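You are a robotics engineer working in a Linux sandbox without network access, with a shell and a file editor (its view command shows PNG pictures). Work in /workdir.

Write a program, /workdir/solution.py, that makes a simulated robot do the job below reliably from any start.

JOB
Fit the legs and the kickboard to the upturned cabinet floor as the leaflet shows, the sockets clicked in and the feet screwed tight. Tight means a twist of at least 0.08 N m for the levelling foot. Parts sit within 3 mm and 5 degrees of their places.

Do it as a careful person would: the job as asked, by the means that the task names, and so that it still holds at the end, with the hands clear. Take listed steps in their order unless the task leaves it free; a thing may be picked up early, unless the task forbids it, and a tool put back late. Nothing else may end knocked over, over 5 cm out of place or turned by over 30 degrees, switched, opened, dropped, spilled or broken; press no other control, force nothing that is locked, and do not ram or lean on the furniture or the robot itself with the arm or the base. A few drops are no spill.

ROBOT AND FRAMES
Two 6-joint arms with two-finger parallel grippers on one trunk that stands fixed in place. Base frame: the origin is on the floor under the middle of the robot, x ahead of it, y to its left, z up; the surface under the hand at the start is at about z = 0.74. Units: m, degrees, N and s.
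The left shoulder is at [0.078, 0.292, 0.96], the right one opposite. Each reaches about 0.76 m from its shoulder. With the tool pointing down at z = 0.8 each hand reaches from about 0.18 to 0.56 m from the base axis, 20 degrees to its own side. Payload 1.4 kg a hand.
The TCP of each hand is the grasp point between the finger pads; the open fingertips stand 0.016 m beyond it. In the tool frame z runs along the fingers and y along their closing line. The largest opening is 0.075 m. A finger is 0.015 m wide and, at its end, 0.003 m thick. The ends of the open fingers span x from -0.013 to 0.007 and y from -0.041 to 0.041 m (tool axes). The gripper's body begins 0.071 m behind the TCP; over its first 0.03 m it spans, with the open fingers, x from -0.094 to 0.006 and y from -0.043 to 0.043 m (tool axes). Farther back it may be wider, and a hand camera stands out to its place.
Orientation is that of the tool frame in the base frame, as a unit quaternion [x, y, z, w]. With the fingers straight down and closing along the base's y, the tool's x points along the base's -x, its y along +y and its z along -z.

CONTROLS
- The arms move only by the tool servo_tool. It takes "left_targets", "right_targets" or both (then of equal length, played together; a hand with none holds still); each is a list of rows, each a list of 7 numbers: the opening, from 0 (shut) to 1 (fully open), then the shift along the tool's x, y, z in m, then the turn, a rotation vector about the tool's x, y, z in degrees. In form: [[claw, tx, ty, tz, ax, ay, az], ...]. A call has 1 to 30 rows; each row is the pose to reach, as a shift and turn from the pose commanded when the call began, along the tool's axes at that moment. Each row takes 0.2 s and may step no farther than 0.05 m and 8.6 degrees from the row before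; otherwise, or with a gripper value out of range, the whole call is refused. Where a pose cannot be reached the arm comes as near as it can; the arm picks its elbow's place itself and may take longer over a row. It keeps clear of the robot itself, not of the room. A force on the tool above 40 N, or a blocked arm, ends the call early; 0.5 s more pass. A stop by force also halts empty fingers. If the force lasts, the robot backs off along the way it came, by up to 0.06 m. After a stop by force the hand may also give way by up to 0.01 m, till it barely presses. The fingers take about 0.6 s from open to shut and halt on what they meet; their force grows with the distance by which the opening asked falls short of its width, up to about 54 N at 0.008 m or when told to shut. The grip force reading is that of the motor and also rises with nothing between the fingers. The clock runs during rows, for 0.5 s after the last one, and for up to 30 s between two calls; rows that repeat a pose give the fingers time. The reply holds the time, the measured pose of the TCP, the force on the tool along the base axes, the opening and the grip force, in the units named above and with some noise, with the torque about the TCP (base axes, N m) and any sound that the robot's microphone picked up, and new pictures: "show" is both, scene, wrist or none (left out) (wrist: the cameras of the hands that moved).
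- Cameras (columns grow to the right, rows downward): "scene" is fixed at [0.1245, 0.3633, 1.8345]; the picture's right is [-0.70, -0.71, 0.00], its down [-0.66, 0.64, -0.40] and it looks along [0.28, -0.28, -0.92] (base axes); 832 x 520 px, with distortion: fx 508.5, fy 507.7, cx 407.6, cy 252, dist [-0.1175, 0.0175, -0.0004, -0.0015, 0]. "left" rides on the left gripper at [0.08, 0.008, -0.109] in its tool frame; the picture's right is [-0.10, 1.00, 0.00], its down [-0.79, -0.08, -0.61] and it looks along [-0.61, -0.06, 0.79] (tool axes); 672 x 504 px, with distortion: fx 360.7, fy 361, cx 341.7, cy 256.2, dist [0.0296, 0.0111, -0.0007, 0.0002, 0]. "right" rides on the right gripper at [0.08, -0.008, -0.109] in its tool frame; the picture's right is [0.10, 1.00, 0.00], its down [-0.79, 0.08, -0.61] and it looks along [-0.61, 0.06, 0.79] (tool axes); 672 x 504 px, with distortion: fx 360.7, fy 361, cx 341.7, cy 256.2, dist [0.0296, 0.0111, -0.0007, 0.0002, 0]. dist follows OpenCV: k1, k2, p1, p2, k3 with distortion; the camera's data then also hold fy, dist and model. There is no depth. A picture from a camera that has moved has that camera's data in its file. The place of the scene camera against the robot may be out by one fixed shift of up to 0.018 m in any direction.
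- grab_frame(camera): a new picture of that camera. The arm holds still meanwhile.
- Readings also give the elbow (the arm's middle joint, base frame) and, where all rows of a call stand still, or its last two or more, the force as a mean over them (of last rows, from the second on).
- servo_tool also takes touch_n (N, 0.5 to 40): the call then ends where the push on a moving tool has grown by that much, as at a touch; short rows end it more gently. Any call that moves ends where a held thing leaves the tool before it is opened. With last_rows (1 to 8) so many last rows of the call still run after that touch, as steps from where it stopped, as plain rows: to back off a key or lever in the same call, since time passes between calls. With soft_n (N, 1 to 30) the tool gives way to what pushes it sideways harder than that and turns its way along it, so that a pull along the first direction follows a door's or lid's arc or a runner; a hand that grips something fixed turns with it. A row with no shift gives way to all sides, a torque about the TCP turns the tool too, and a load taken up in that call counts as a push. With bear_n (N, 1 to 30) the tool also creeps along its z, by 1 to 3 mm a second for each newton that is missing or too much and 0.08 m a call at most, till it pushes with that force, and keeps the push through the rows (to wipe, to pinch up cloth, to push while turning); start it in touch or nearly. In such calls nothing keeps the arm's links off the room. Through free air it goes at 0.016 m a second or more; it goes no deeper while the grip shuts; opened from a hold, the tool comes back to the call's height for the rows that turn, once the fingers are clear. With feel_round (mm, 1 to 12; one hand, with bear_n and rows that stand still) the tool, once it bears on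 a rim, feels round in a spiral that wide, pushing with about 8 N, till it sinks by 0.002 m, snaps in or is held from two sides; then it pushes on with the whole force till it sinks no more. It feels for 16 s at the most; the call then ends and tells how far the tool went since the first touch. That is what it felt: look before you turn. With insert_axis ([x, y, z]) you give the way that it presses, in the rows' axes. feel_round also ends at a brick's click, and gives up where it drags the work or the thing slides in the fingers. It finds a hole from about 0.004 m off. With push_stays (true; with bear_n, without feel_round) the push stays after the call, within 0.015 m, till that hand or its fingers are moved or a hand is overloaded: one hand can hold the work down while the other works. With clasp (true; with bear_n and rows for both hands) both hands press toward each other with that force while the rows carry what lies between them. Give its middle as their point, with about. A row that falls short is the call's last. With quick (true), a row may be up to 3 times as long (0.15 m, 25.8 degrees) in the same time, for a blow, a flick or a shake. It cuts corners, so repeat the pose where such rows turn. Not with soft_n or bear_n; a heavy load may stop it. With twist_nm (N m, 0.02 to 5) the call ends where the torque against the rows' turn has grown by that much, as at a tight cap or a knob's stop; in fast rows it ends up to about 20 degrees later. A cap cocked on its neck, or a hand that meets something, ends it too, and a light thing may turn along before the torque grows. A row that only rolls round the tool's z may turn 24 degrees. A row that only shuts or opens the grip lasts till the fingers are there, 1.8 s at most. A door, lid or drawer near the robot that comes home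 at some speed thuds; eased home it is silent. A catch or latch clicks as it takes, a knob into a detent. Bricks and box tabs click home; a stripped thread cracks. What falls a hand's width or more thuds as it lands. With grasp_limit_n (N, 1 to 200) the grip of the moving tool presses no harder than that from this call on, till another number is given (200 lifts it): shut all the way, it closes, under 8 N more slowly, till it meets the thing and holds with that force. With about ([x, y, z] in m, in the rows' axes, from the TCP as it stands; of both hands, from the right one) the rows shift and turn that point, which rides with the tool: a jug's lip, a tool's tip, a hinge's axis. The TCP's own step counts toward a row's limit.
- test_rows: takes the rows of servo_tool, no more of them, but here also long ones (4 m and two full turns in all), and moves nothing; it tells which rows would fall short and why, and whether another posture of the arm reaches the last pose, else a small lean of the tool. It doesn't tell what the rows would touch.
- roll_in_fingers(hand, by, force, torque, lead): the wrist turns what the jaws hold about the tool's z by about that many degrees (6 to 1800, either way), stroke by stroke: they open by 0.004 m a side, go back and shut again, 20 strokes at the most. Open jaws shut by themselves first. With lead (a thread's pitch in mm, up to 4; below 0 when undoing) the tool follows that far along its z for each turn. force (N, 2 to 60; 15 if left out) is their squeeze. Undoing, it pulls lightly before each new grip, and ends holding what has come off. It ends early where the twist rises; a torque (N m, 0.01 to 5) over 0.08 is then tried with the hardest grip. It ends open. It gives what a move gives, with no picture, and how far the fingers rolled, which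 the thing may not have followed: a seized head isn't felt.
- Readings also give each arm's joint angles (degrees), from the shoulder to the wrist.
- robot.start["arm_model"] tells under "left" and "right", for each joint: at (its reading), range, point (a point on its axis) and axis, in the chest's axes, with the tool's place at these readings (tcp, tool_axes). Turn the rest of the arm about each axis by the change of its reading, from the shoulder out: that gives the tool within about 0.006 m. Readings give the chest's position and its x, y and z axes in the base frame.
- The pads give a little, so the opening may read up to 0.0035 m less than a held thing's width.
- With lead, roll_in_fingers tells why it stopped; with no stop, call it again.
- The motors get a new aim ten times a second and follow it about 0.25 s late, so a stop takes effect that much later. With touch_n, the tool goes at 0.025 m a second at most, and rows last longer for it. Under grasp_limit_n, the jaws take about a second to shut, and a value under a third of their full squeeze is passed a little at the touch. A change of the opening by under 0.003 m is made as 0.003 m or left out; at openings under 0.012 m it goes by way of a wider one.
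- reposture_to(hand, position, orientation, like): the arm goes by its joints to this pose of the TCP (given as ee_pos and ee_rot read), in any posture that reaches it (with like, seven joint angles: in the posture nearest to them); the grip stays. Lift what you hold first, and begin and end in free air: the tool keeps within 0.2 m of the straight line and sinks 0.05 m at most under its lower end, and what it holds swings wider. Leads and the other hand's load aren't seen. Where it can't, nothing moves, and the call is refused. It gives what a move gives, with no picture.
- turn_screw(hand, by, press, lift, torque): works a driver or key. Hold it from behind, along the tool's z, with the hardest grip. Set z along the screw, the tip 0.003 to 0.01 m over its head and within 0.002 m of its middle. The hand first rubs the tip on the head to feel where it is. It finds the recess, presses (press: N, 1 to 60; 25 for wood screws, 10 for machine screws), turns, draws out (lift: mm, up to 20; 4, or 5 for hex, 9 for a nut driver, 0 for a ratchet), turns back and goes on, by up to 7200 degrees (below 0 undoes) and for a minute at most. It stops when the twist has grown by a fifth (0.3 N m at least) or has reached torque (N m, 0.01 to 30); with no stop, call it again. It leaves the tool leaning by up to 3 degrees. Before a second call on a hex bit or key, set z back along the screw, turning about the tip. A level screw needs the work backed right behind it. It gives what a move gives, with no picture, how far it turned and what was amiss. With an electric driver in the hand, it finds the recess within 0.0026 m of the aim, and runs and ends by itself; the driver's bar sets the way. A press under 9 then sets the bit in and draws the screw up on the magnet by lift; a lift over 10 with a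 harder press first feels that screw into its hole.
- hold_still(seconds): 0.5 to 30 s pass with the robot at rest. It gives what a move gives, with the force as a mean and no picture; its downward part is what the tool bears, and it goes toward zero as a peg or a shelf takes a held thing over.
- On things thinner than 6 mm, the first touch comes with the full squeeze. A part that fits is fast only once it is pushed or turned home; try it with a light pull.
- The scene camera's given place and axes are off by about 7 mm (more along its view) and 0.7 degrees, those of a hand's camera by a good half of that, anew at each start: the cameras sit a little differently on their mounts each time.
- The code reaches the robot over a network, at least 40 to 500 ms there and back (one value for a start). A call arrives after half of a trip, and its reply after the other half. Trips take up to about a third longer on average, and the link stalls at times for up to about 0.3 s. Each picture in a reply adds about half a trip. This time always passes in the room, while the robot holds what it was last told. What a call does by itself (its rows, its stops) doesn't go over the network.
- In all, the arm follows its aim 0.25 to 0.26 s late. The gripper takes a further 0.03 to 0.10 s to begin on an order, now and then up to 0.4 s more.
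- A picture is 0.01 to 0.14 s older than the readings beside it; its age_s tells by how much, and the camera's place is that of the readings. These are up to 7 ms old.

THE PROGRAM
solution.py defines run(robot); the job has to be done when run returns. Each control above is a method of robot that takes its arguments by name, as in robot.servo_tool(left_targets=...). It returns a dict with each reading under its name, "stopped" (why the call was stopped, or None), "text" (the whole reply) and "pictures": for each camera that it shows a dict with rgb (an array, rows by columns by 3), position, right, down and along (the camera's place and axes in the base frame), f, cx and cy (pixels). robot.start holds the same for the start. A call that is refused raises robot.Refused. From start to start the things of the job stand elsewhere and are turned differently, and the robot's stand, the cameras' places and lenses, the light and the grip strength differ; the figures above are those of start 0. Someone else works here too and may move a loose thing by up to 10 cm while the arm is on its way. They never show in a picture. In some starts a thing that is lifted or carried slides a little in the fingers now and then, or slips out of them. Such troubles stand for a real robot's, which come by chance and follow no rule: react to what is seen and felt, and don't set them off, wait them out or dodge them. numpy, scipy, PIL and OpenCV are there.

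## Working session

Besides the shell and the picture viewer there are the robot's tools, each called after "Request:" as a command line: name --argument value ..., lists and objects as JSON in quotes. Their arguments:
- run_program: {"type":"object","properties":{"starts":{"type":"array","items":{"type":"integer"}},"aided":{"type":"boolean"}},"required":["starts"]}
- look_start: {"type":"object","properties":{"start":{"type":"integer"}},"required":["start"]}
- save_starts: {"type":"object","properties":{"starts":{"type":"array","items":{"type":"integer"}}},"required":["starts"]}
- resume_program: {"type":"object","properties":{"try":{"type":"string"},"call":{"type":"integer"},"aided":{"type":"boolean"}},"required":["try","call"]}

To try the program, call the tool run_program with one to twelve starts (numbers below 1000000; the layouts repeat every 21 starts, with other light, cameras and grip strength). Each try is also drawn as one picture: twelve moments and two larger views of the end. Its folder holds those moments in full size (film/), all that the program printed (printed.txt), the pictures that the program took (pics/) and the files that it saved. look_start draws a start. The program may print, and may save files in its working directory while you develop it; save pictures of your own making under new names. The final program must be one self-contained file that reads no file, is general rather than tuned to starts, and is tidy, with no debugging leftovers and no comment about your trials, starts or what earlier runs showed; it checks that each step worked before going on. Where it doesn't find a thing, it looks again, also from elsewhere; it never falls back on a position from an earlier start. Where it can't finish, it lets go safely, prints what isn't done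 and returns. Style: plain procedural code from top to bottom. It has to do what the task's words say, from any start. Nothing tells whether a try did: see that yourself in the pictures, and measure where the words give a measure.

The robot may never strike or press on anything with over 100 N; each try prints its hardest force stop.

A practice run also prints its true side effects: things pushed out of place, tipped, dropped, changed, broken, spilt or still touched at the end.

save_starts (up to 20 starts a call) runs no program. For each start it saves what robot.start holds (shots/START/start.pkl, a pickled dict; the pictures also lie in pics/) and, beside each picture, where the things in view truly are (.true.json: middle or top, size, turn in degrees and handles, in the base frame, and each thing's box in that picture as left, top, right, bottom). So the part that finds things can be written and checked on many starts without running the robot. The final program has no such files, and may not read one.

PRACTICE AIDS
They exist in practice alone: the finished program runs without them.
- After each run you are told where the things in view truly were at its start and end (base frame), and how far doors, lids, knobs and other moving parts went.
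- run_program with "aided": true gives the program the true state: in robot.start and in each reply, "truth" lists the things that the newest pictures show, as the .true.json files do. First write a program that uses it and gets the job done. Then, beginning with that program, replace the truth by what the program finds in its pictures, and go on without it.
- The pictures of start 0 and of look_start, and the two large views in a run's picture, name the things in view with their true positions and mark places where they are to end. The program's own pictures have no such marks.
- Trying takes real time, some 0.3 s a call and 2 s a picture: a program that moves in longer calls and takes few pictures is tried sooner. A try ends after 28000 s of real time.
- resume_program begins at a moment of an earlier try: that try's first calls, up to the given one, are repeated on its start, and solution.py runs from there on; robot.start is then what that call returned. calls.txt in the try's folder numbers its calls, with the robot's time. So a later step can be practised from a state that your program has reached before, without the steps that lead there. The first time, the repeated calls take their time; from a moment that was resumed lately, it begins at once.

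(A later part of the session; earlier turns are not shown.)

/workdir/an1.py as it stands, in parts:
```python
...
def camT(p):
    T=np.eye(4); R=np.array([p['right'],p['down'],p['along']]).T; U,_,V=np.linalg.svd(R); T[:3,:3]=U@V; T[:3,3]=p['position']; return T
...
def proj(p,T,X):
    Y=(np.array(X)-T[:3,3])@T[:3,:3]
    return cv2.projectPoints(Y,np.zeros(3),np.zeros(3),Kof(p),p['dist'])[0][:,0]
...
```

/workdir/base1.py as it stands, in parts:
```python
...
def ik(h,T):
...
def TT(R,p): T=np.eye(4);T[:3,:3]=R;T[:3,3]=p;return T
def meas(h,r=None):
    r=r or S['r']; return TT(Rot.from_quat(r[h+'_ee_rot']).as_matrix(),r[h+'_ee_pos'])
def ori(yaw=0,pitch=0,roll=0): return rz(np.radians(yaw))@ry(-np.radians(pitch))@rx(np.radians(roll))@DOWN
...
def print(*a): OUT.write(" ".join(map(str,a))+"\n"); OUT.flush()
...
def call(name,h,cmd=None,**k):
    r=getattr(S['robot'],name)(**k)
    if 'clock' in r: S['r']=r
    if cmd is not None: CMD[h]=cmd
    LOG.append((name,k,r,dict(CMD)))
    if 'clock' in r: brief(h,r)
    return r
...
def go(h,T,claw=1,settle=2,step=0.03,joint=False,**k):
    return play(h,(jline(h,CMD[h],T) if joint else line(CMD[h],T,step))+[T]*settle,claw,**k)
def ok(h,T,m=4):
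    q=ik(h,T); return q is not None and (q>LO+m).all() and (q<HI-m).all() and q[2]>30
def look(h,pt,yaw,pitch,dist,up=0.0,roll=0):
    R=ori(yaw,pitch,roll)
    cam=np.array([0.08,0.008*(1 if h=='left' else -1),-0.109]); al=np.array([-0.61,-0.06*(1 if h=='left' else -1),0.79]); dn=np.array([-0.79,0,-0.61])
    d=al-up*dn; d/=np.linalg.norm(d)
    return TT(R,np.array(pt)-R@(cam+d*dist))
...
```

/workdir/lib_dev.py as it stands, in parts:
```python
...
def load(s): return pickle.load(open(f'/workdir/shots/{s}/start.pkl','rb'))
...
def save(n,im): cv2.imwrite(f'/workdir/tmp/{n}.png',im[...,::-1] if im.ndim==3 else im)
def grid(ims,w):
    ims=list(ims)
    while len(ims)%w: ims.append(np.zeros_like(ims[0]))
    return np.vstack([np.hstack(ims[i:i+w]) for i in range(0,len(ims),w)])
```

```bash
cd /workdir
cat base1.py > solution.py; cat >> solution.py <<'E'
def shot(h,T,claw=1):
    if not ok(h,T,1): print('SKIP',h,T[:3,3],ik(h,T)); return
    go(h,T,claw=claw,joint=True,show='wrist')
def main(robot):
    go('left',TT(ori(-30,20),[0.3,0.3,1.0]),joint=True)
    go('right',TT(ori(0,0),[0.3,-0.12,0.95]),joint=True)
    go('left',look('left',[0.33,-0.12,1.04],-85,55,0.32,0.2),joint=True,claw=0)
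    for yaw,claw in ((0,1),(0,0),(90,1),(90,0),(-80,1),(-80,0),(45,.5),(-45,.5)):
        go('right',TT(ori(yaw,0),[0.31+.04*(1-np.cos(np.radians(yaw))),-0.12-.04*np.sin(np.radians(yaw)),0.95]),joint=True,claw=claw)
        call('grab_frame','left',camera='left')
    go('right',TT(ori(-20,10),[0.3,-0.35,0.97]),joint=True)
    go('left',TT(ori(-30,20),[0.3,0.15,0.97]),joint=True)
    # low views from over the floor panel
    for pt,yaw,pi,d in (([0.398,0.263,0.76],60,30,.2),([0.398,0.263,0.76],60,42,.19),([0.398,0.263,0.76],45,42,.19),([0.31,0.275,0.76],70,42,.19),([0.491,0.209,0.78],35,40,.2),([0.491,0.209,0.78],45,30,.2),([0.491,0.209,0.78],20,42,.2)):
        T=look('left',pt,yaw,pi,d,0.22); T[2,3]=max(T[2,3],.80); shot('left',T)
    go('left',TT(ori(-30,20),[0.4,0.1,0.93]),joint=True)
    for pt,yaw,pi,d in (([0.55,0.095,0.785],-10,40,.18),([0.55,0.095,0.785],-45,35,.2),([0.55,0.0,0.785],-20,35,.25)):
        T=look('left',pt,yaw,pi,d,0.2); T[2,3]=max(T[2,3],.80); shot('left',T)
    go('left',TT(ori(-30,20),[0.45,0.1,0.93]),joint=True)
    for pt,yaw,pi,d in (([0.55,0.095,0.785],-20,0,.22),([0.56,0.05,0.785],-70,10,.28),([0.57,0.0,0.785],-85,25,.3),([0.6,0.0,0.785],-75,25,.25)):
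        T=look('left',pt,yaw,pi,d,0.45); T[2,3]=max(T[2,3],.90); shot('left',T)
    go('left',TT(ori(0,20),[0.35,0.35,0.97]),joint=True)
    for pt,yaw,pi,d in (([0.6,-0.31,0.76],0,15,.22),([0.6,-0.31,0.76],-30,25,.22),([0.6,-0.31,0.76],50,25,.22),([0.627,-0.398,0.77],-20,30,.25)):
        T=look('right',pt,yaw,pi,d,0.3); T[2,3]=max(T[2,3],.84); shot('right',T)
    go('right',TT(ori(-40,30),[0.35,-0.38,0.88]),joint=True)
    for pt,yaw,pi,d in (([0.345,-0.465,0.77],-60,35,.2),([0.345,-0.465,0.77],-75,43,.2)):
        T=look('right',pt,yaw,pi,d,0.2); T[2,3]=max(T[2,3],.80); shot('right',T)
    go('right',TT(ori(-20,10),[0.3,-0.35,0.97]),joint=True)
    call('grab_frame','left',camera='scene')
E
```

```text
(no output)
```

Request:
run_program --starts '[15]'

```text
start 15: the program ran to its end; ended at 88 s after 43 calls; force stops 0; side effects: none; picture: runs/008_start15/film.png
truly, at the start (base frame, m): cabinet floor middle [0.38, -0.02, 0.748], turned -90.0 degrees; cabinet leg middle [0.629, -0.021, 0.787], turned 70.0 degrees; cabinet leg middle [0.592, 0.344, 0.787], turned -159.0 degrees; cabinet leg middle [0.256, 0.42, 0.787], turned -42.0 degrees; cabinet leg middle [0.491, 0.209, 0.787], turned 106.0 degrees; plinth clip middle [0.268, -0.256, 0.748], turned -116.0 degrees; plinth clip middle [0.352, -0.273, 0.748], turned 69.0 degrees; green kickboard middle [0.559, -0.02, 0.803], turned -90.0 degrees; leg socket middle [0.414, 0.445, 0.759], turned 65.0 degrees; levelling foot middle [0.627, -0.398, 0.772], turned -70.0 degrees; leg socket middle [0.398, 0.263, 0.759], turned -90.0 degrees; levelling foot middle [0.6, -0.31, 0.759], turned 74.0 degrees; leg socket middle [0.31, 0.275, 0.759], turned 160.0 degrees; levelling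 foot middle [0.456, -0.234, 0.772], turned -94.0 degrees; leg socket middle [0.631, 0.197, 0.759], turned 47.0 degrees; levelling foot middle [0.345, -0.465, 0.772], turned -97.0 degrees
truly, at the end (base frame, m): cabinet floor middle [0.38, -0.02, 0.748], turned -90.0 degrees; cabinet leg middle [0.629, -0.021, 0.787], turned 70.0 degrees; cabinet leg middle [0.592, 0.344, 0.787], turned -159.0 degrees; cabinet leg middle [0.256, 0.42, 0.787], turned -42.0 degrees; cabinet leg middle [0.491, 0.209, 0.787], turned 106.0 degrees; plinth clip middle [0.268, -0.256, 0.748], turned -116.0 degrees; plinth clip middle [0.352, -0.273, 0.748], turned 69.0 degrees; green kickboard middle [0.559, -0.02, 0.803], turned -90.0 degrees; leg socket middle [0.414, 0.445, 0.759], turned 65.0 degrees; levelling foot middle [0.627, -0.398, 0.772], turned -70.0 degrees; leg socket middle [0.398, 0.263, 0.759], turned -90.0 degrees; levelling foot middle [0.6, -0.31, 0.759], turned 74.0 degrees; leg socket middle [0.31, 0.275, 0.759], turned 160.0 degrees; levelling foot middle [0.456, -0.234, 0.772], turned -94.0 degrees; leg socket middle [0.631, 0.197, 0.759], turned 47.0 degrees; levelling foot middle [0.345, -0.465, 0.772], turned -97.0 degrees
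```

```bash
cd /workdir; R=$(ls -d runs/*_start15 | tail -1); grep -E "SKIP|reach|stopped" $R/out.txt | cut -c1-250; python3 - <<E
from an4 import *
L=pickle.load(open('$R/log.pkl','rb'))
P=[(i,h,p) for i,(n,k,r,c) in enumerate(L) if i for h,p in r['pictures'].items()]
print([(i,h) for i,h,p in P])
g=lambda im:(255*(im/255.)**.6).astype(np.uint8)
save('a',grid([g(p['rgb'][::-1,::-1][130:,130:560]) for i,h,p in P[:8]],4))
save('b',grid([g(p['rgb'][::-1,::-1][230:,150:510]) for i,h,p in P[8:-1]],5))
E
```

```text
SKIP left [0.5785593  0.08890691 0.9       ] None
SKIP left [0.56225787 0.06521768 0.94804492] None
SKIP left [0.57249022 0.06815915 0.95462851] None
SKIP left [0.59600736 0.03686333 0.91552741] None
[(5, 'left'), (7, 'left'), (9, 'left'), (11, 'left'), (13, 'left'), (15, 'left'), (17, 'left'), (19, 'left'), (22, 'left'), (23, 'left'), (24, 'left'), (25, 'left'), (26, 'left'), (27, 'left'), (28, 'left'), (30, 'left'), (31, 'left'), (32, 'left'), (35, 'right'), (36, 'right'), (37, 'right'), (38, 'right'), (40, 'right'), (41, 'right'), (43, 'scene')]
```

View /workdir/tmp/a.png

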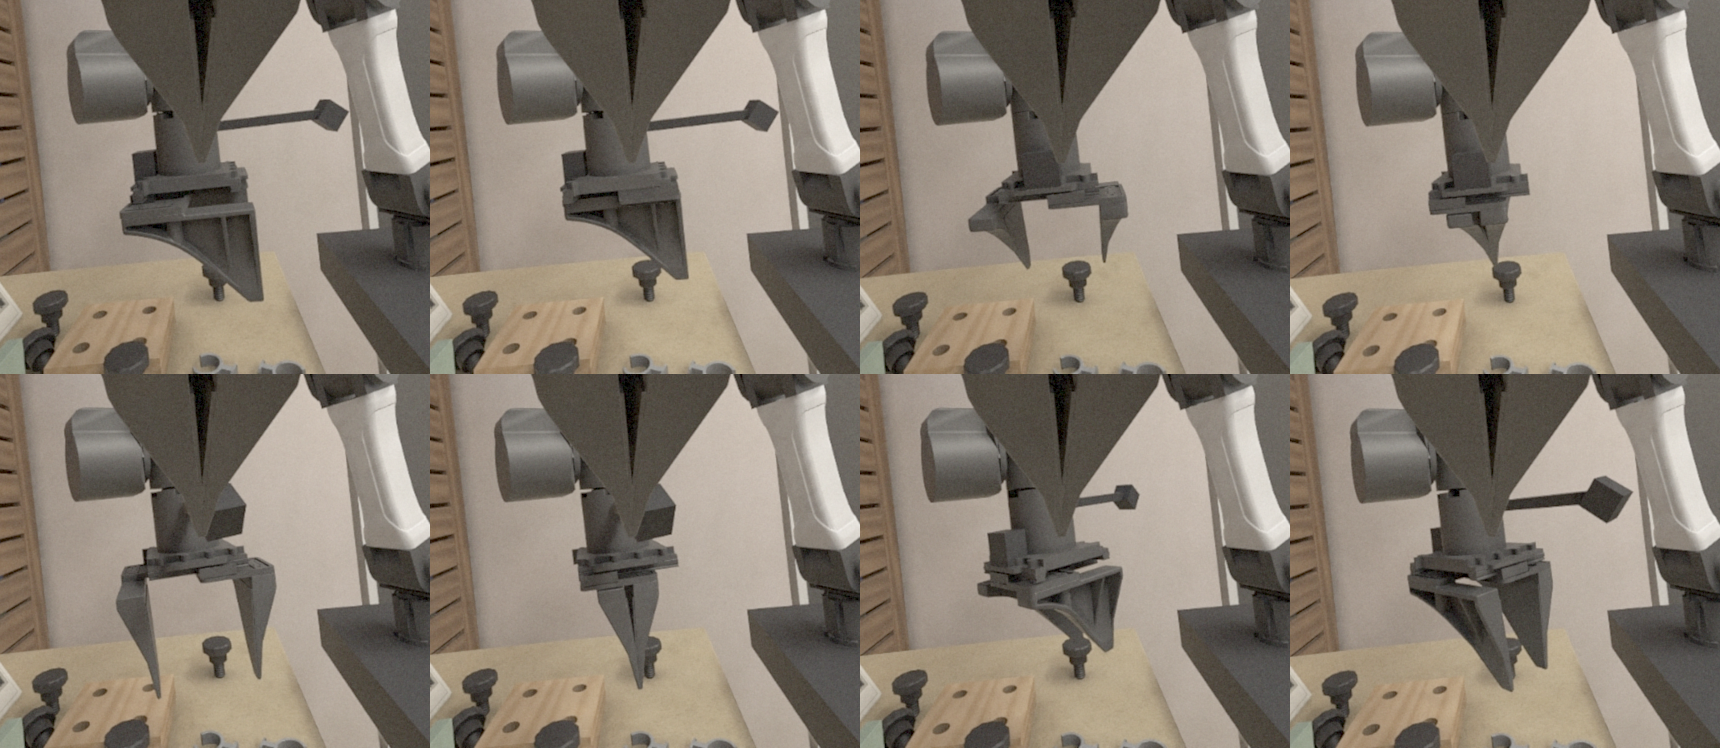

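View /workdir/tmp/b.png

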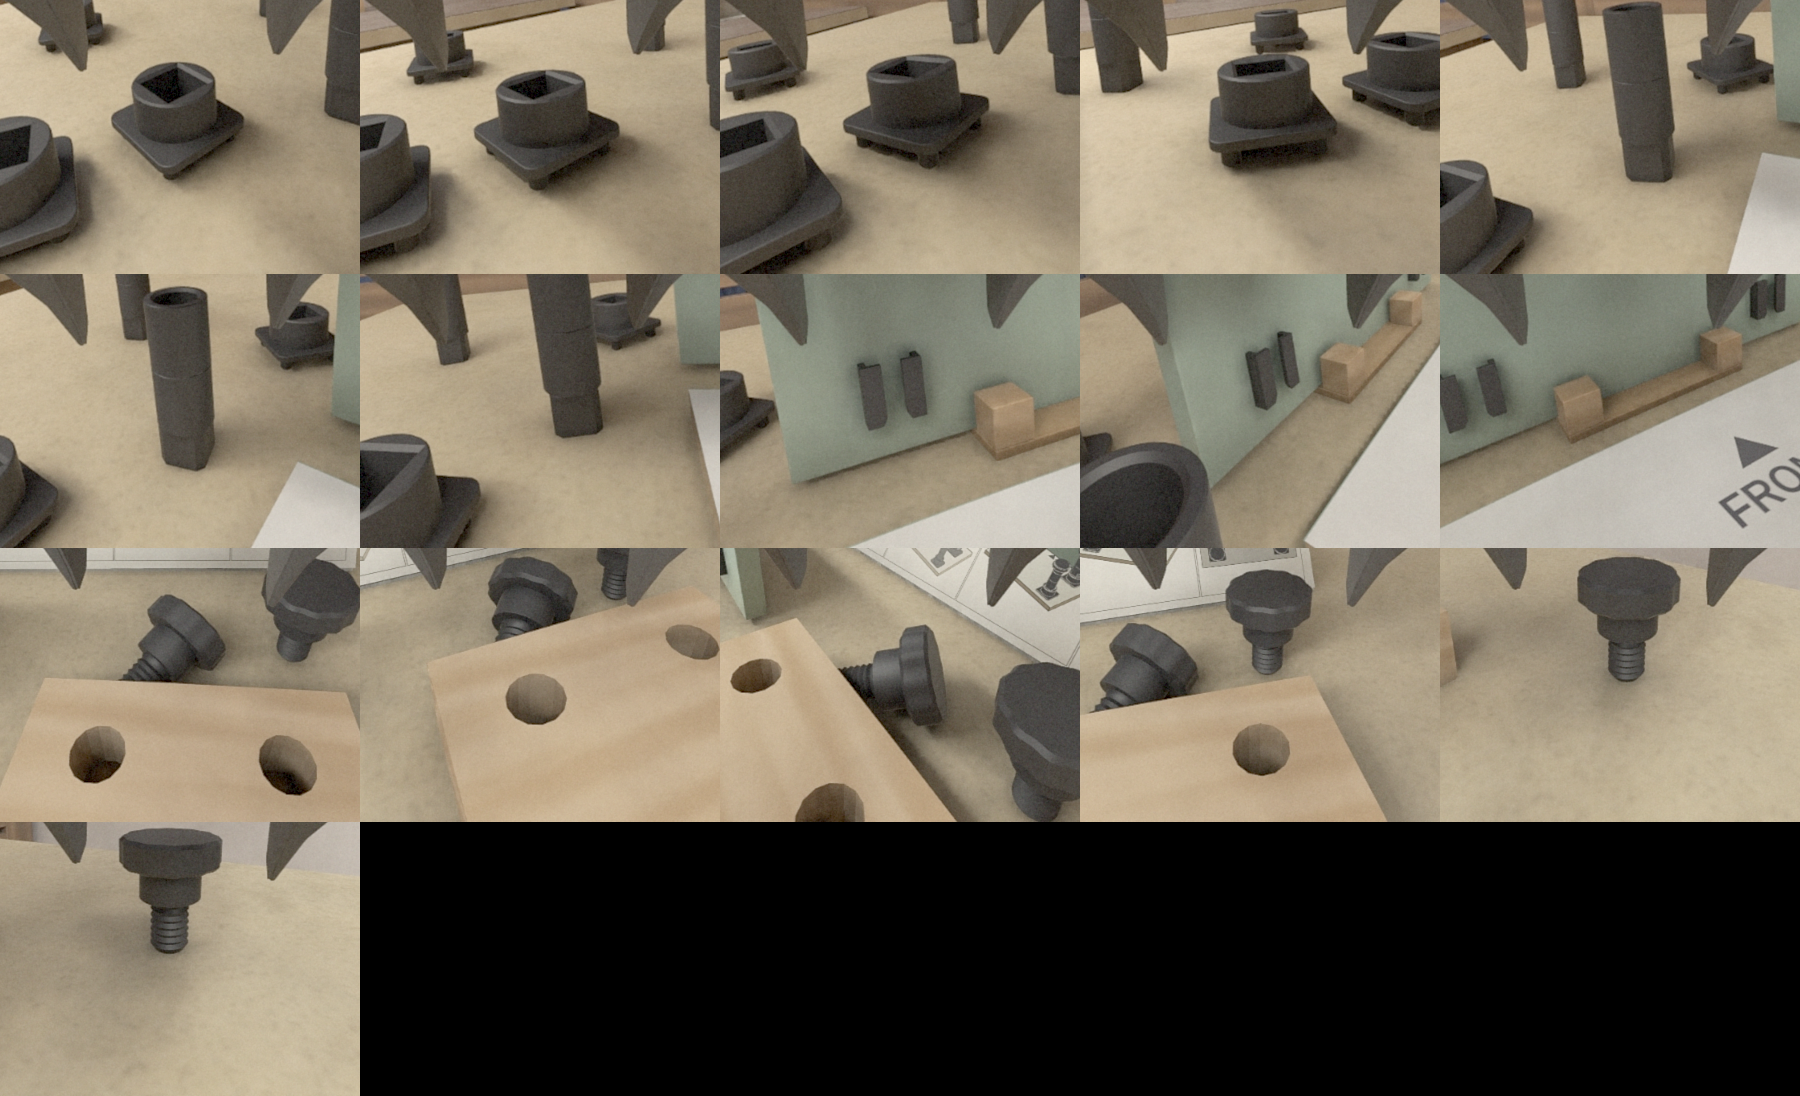

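```bash
cd /workdir; cat > an6.py <<'E'
from an4 import *
def sil(s,h,claw):
    L=LL[s]; ims=[r['pictures'][h]['rgb'] for n,k,r,c in L[3:] if h in r['pictures'] and k.get(h+'_targets') and k[h+'_targets'][-1][0]==claw]
    op=[r[h+'_opening'] for n,k,r,c in L[3:] if h in r['pictures'] and k.get(h+'_targets') and k[h+'_targets'][-1][0]==claw]
    A=np.array(ims).astype(float); p=[r['pictures'][h] for n,k,r,c in L[3:] if h in r['pictures']][0]
    return A.max(0),A.mean(0),p,op
LL={s:pickle.load(open(f'runs/006_start{s}/log.pkl','rb')) for s in (11,15,3)}
if __name__=='__main__':
    for s in LL:
        for h in ('left','right'):
            r=LL[s][0][2]; X=np.linalg.inv(meas(h,r))@camT(r['pictures'][h]); print(s,h,np.round(X[:3].T,4).tolist(),sil(s,h,.5)[3])
    ims=[]
    for claw in (1,.5,0):
        mx,mn,p,op=sil(3,'left',claw); ims.append(cv2.resize((255*(mn/255)**.5).astype(np.uint8)[170:],None,fx=1.4,fy=1.4))
    mx,mn,p,op=sil(3,'right',1); ims.append(cv2.resize((255*(mn/255)**.5).astype(np.uint8)[170:],None,fx=1.4,fy=1.4))
    save('a',grid(ims,2))
E
python3 an6.py
```

```text
11 left [[-0.0968, 0.9953, -0.002], [-0.7865, -0.0777, -0.6127], [-0.6099, -0.0577, 0.7903], [0.0794, 0.0077, -0.1088]] [0.0381, 0.0376, 0.0379, 0.0376, 0.0376, 0.0371, 0.0381, 0.0379]
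11 right [[0.0963, 0.9954, -0.0008], [-0.7866, 0.0756, -0.6128], [-0.6099, 0.0596, 0.7902], [0.081, -0.0076, -0.1095]] [0.0381, 0.0377, 0.0376, 0.0381, 0.0379, 0.0381, 0.0381, 0.0371]
15 left [[-0.0976, 0.9952, -0.0006], [-0.7865, -0.0775, -0.6128], [-0.6099, -0.0593, 0.7903], [0.0803, 0.0075, -0.1089]] [0.0371, 0.0378, 0.0378, 0.0381, 0.0371, 0.0371, 0.0374, 0.0378]
15 right [[0.0962, 0.9954, -0.0006], [-0.788, 0.0758, -0.611], [-0.6081, 0.0592, 0.7916], [0.0796, -0.008, -0.1094]] [0.0371, 0.0381, 0.0371, 0.0374, 0.0381, 0.0371, 0.0378, 0.0371]
3 left [[-0.0983, 0.9952, -0.0002], [-0.7876, -0.0779, -0.6112], [-0.6083, -0.0599, 0.7915], [0.0799, 0.0085, -0.1089]] [0.037, 0.037, 0.037, 0.037, 0.038, 0.0378, 0.0378, 0.037]
3 right [[0.0988, 0.9951, -0.0003], [-0.7872, 0.0779, -0.6117], [-0.6087, 0.0607, 0.7911], [0.0806, -0.0081, -0.1097]] [0.038, 0.038, 0.0378, 0.037, 0.037, 0.037, 0.038, 0.038]
```

View /workdir/tmp/a.png

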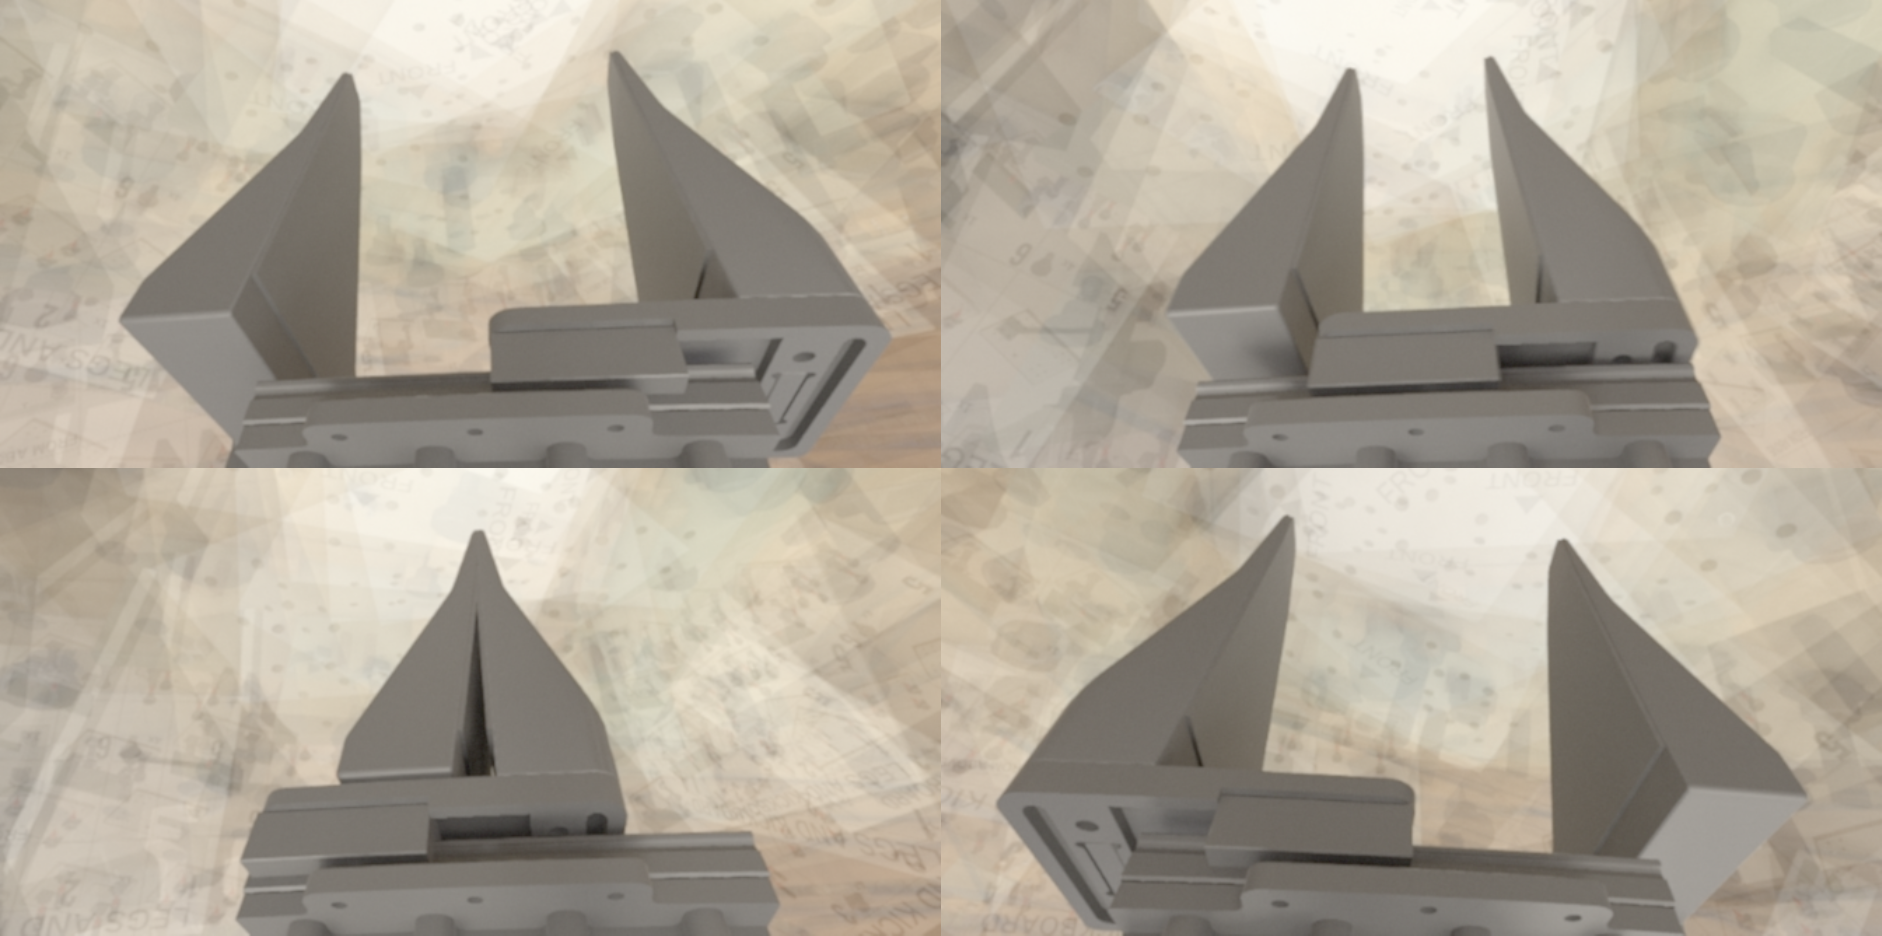

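```bash
cd /workdir; cat > an7.py <<'E'
from an6 import *
def edges(s,h,claw,al):
    mx,mn,p,op=sil(s,h,claw); r=LL[s][0][2]; X=np.linalg.inv(meas(h,r))@camT(r['pictures'][h])
    t=np.arange(-1.3,1.3,.001); out=[]
    g=ndi.gaussian_filter(mn.mean(2),.7)
    for a in al:
        d=np.c_[-np.sin(a)+0*t,t,np.cos(a)+0*t]; U=proj(p,X,X[:3,3]+d)
        v=ndi.map_coordinates(g,U[:,::-1].T,order=1,mode='nearest'); dv=ndi.gaussian_filter1d(v,2,order=1)
        m=v<0.5*np.median(v[(abs(t)<.7)&(v>np.percentile(v,60))])+12
        lab,n=ndi.label(ndi.binary_closing(m,np.ones(30))); seg=sorted([np.nonzero(lab==i+1)[0] for i in range(n)],key=len)[-2:]; seg.sort(key=lambda x:x[0])
        if len(seg)<2: out.append([np.nan]*4); continue
        e=[]
        for sg in seg:
            for i,sn in ((sg[0],-1),(sg[-1],1)):
                j=max(i-10,0)+np.argmax(sn*dv[max(i-10,0):i+10]); e.append(t[j])
        out.append(e)
    return np.array(out),np.mean(op),X[:3,3]
al=np.radians(np.r_[np.arange(29,40,1.),np.arange(40,58,2.)])
for s in LL:
  for h in ('left','right'):
    a,wa,c=edges(s,h,1,al); b,wb,c=edges(s,h,.5,al)
    sg=np.array([-1,-1,1,1]); rho=sg*(wa-wb)/2/(a-b); y=a*rho+c[1]-sg*wa/2
    x=c[0]-np.sin(al)[:,None]*rho; z=c[2]+np.cos(al)[:,None]*rho
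    print(s,h)
    for i in (range(len(al)) if (s,h)==(15,'right') else (5,12)): print('  %.0f'%np.degrees(al[i]),' | '.join('%6.1f %6.1f %6.1f'%(x[i,k]*1e3,y[i,k]*1e3,z[i,k]*1e3) for k in range(4)))
E
python3 an7.py
```

```text
11 left
  34  689.7 1437.9 -1013.8 | -162.0 -285.0  248.9 |  146.7   21.7 -208.7 |  159.8   15.1 -228.1
  42    inf    inf   -inf |  185.5  184.8 -226.7 |  146.1   30.2 -183.0 |  172.7   15.0 -212.5
11 right
  34    3.7  -78.3    5.2 | 1023.4  987.0 -1506.6 |  168.1 -154.9 -238.7 |  113.1  -98.4 -157.1
  42   12.1  -12.6  -33.0 |  -13.7    0.4   -4.3 |  -13.7    0.5   -4.3 |    9.3   15.0  -29.9
15 left
  34    inf    inf   -inf |  -42.4 -132.0   73.1 |   71.5  -15.1  -95.8 |   72.4  -13.7  -97.2
  42   66.6   18.7  -93.6 |   58.9   20.5  -85.1 |  100.6  -13.5 -131.5 |  103.7  -19.1 -134.9
15 right
  29   54.2  -10.9  -63.5 |   46.6  -14.0  -49.8 |  -55.5  199.4  134.3 |  555.8 -1297.7 -968.4
  30   55.8   -7.5  -68.1 |   45.7  -14.4  -50.6 |  -50.0  186.9  115.1 |  662.8 -1532.6 -1119.5
  31    nan    nan    nan |    nan    nan    nan |    nan    nan    nan |    nan    nan    nan
  32    nan    nan    nan |    nan    nan    nan |    nan    nan    nan |    nan    nan    nan
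  33   66.7   15.6  -89.5 |   65.4   16.7  -87.5 |  -67.7  188.8  117.5 | 2112.4 -4804.3 -3239.7
  34   65.9   15.6  -89.1 |   65.3   16.9  -88.2 |  322.3 -406.5 -469.2 |   -inf    inf    inf
  35  164.5  -18.6 -230.7 |  156.6  -23.4 -219.3 |  204.1 -219.6 -287.1 | -550.1 1373.0  789.9
  36  166.6  -18.1 -229.2 |  156.8  -24.2 -215.7 |  150.8 -136.0 -207.4 |   -inf    inf    inf
  37  168.7  -18.3 -227.7 |  157.0  -25.0 -212.2 |  144.9 -124.8 -196.0 |   -inf    inf    inf
  38  170.8  -18.4 -226.1 |  156.7  -25.5 -208.1 |  171.5 -159.2 -227.0 |   28.7   61.5  -44.3
  39   57.9   40.5  -82.6 |   57.0   45.7  -81.5 |  116.1  -88.3 -154.4 | -181.4  483.4  212.9
  40  174.8  -18.6 -222.8 |  157.0  -27.5 -201.6 |  156.5 -132.1 -201.0 |   42.2   29.7  -64.8
  42   61.1   16.2  -88.8 |   56.3   23.0  -83.5 |  116.4  -85.9 -150.3 |   -inf    inf    inf
  44  183.3  -19.3 -216.8 |  156.3  -32.2 -188.8 |  135.9 -106.2 -167.7 |  842.2 -1445.1 -899.1
  46  103.6   18.4 -132.6 |  102.4   10.4 -131.4 |   62.4  -21.9  -92.8 |   64.1  -17.6  -94.4
  48    3.8  -15.5  -41.1 |   17.4   13.6  -53.4 |  -29.6    3.2  -11.0 |   44.9   -5.4  -78.1
  50    3.1  -17.7  -45.2 |  -32.1    1.6  -15.6 |  -33.0    3.4  -14.9 |   24.8    8.4  -63.4
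  52    3.8  -19.2  -50.1 |  -36.2    1.2  -18.9 |  -36.2    3.5  -18.9 |   42.4   -2.0  -80.4
  54    2.9  -20.9  -53.7 |  -39.3    1.0  -23.0 |  -40.2    3.9  -22.3 |   36.9    4.2  -78.4
  56    1.8  -22.0  -56.9 |  -42.2    0.9  -27.2 |  -42.2    3.7  -27.2 |    3.4   27.1  -58.0
3 left
  34   91.3   53.6 -125.8 |  103.0   58.2 -143.1 |   55.5  -20.4  -72.6 |   55.4  -17.8  -72.5
  42   96.7   59.2 -127.5 |   98.1   54.2 -129.1 |   57.4  -22.3  -83.8 |   57.4  -16.2  -83.8
3 right
  34   70.2    8.6  -94.3 |   67.7    9.2  -90.6 |   -2.3    1.3   13.2 |    8.1    6.4   -2.2
  42    7.1  -13.2  -28.0 |  -17.8    1.1   -0.4 |  -17.1    1.6   -1.2 |    8.8   14.5  -29.9/workdir/an7.py:22: RuntimeWarning: divide by zero encountered in divide
  sg=np.array([-1,-1,1,1]); rho=sg*(wa-wb)/2/(a-b); y=a*rho+c[1]-sg*wa/2
```

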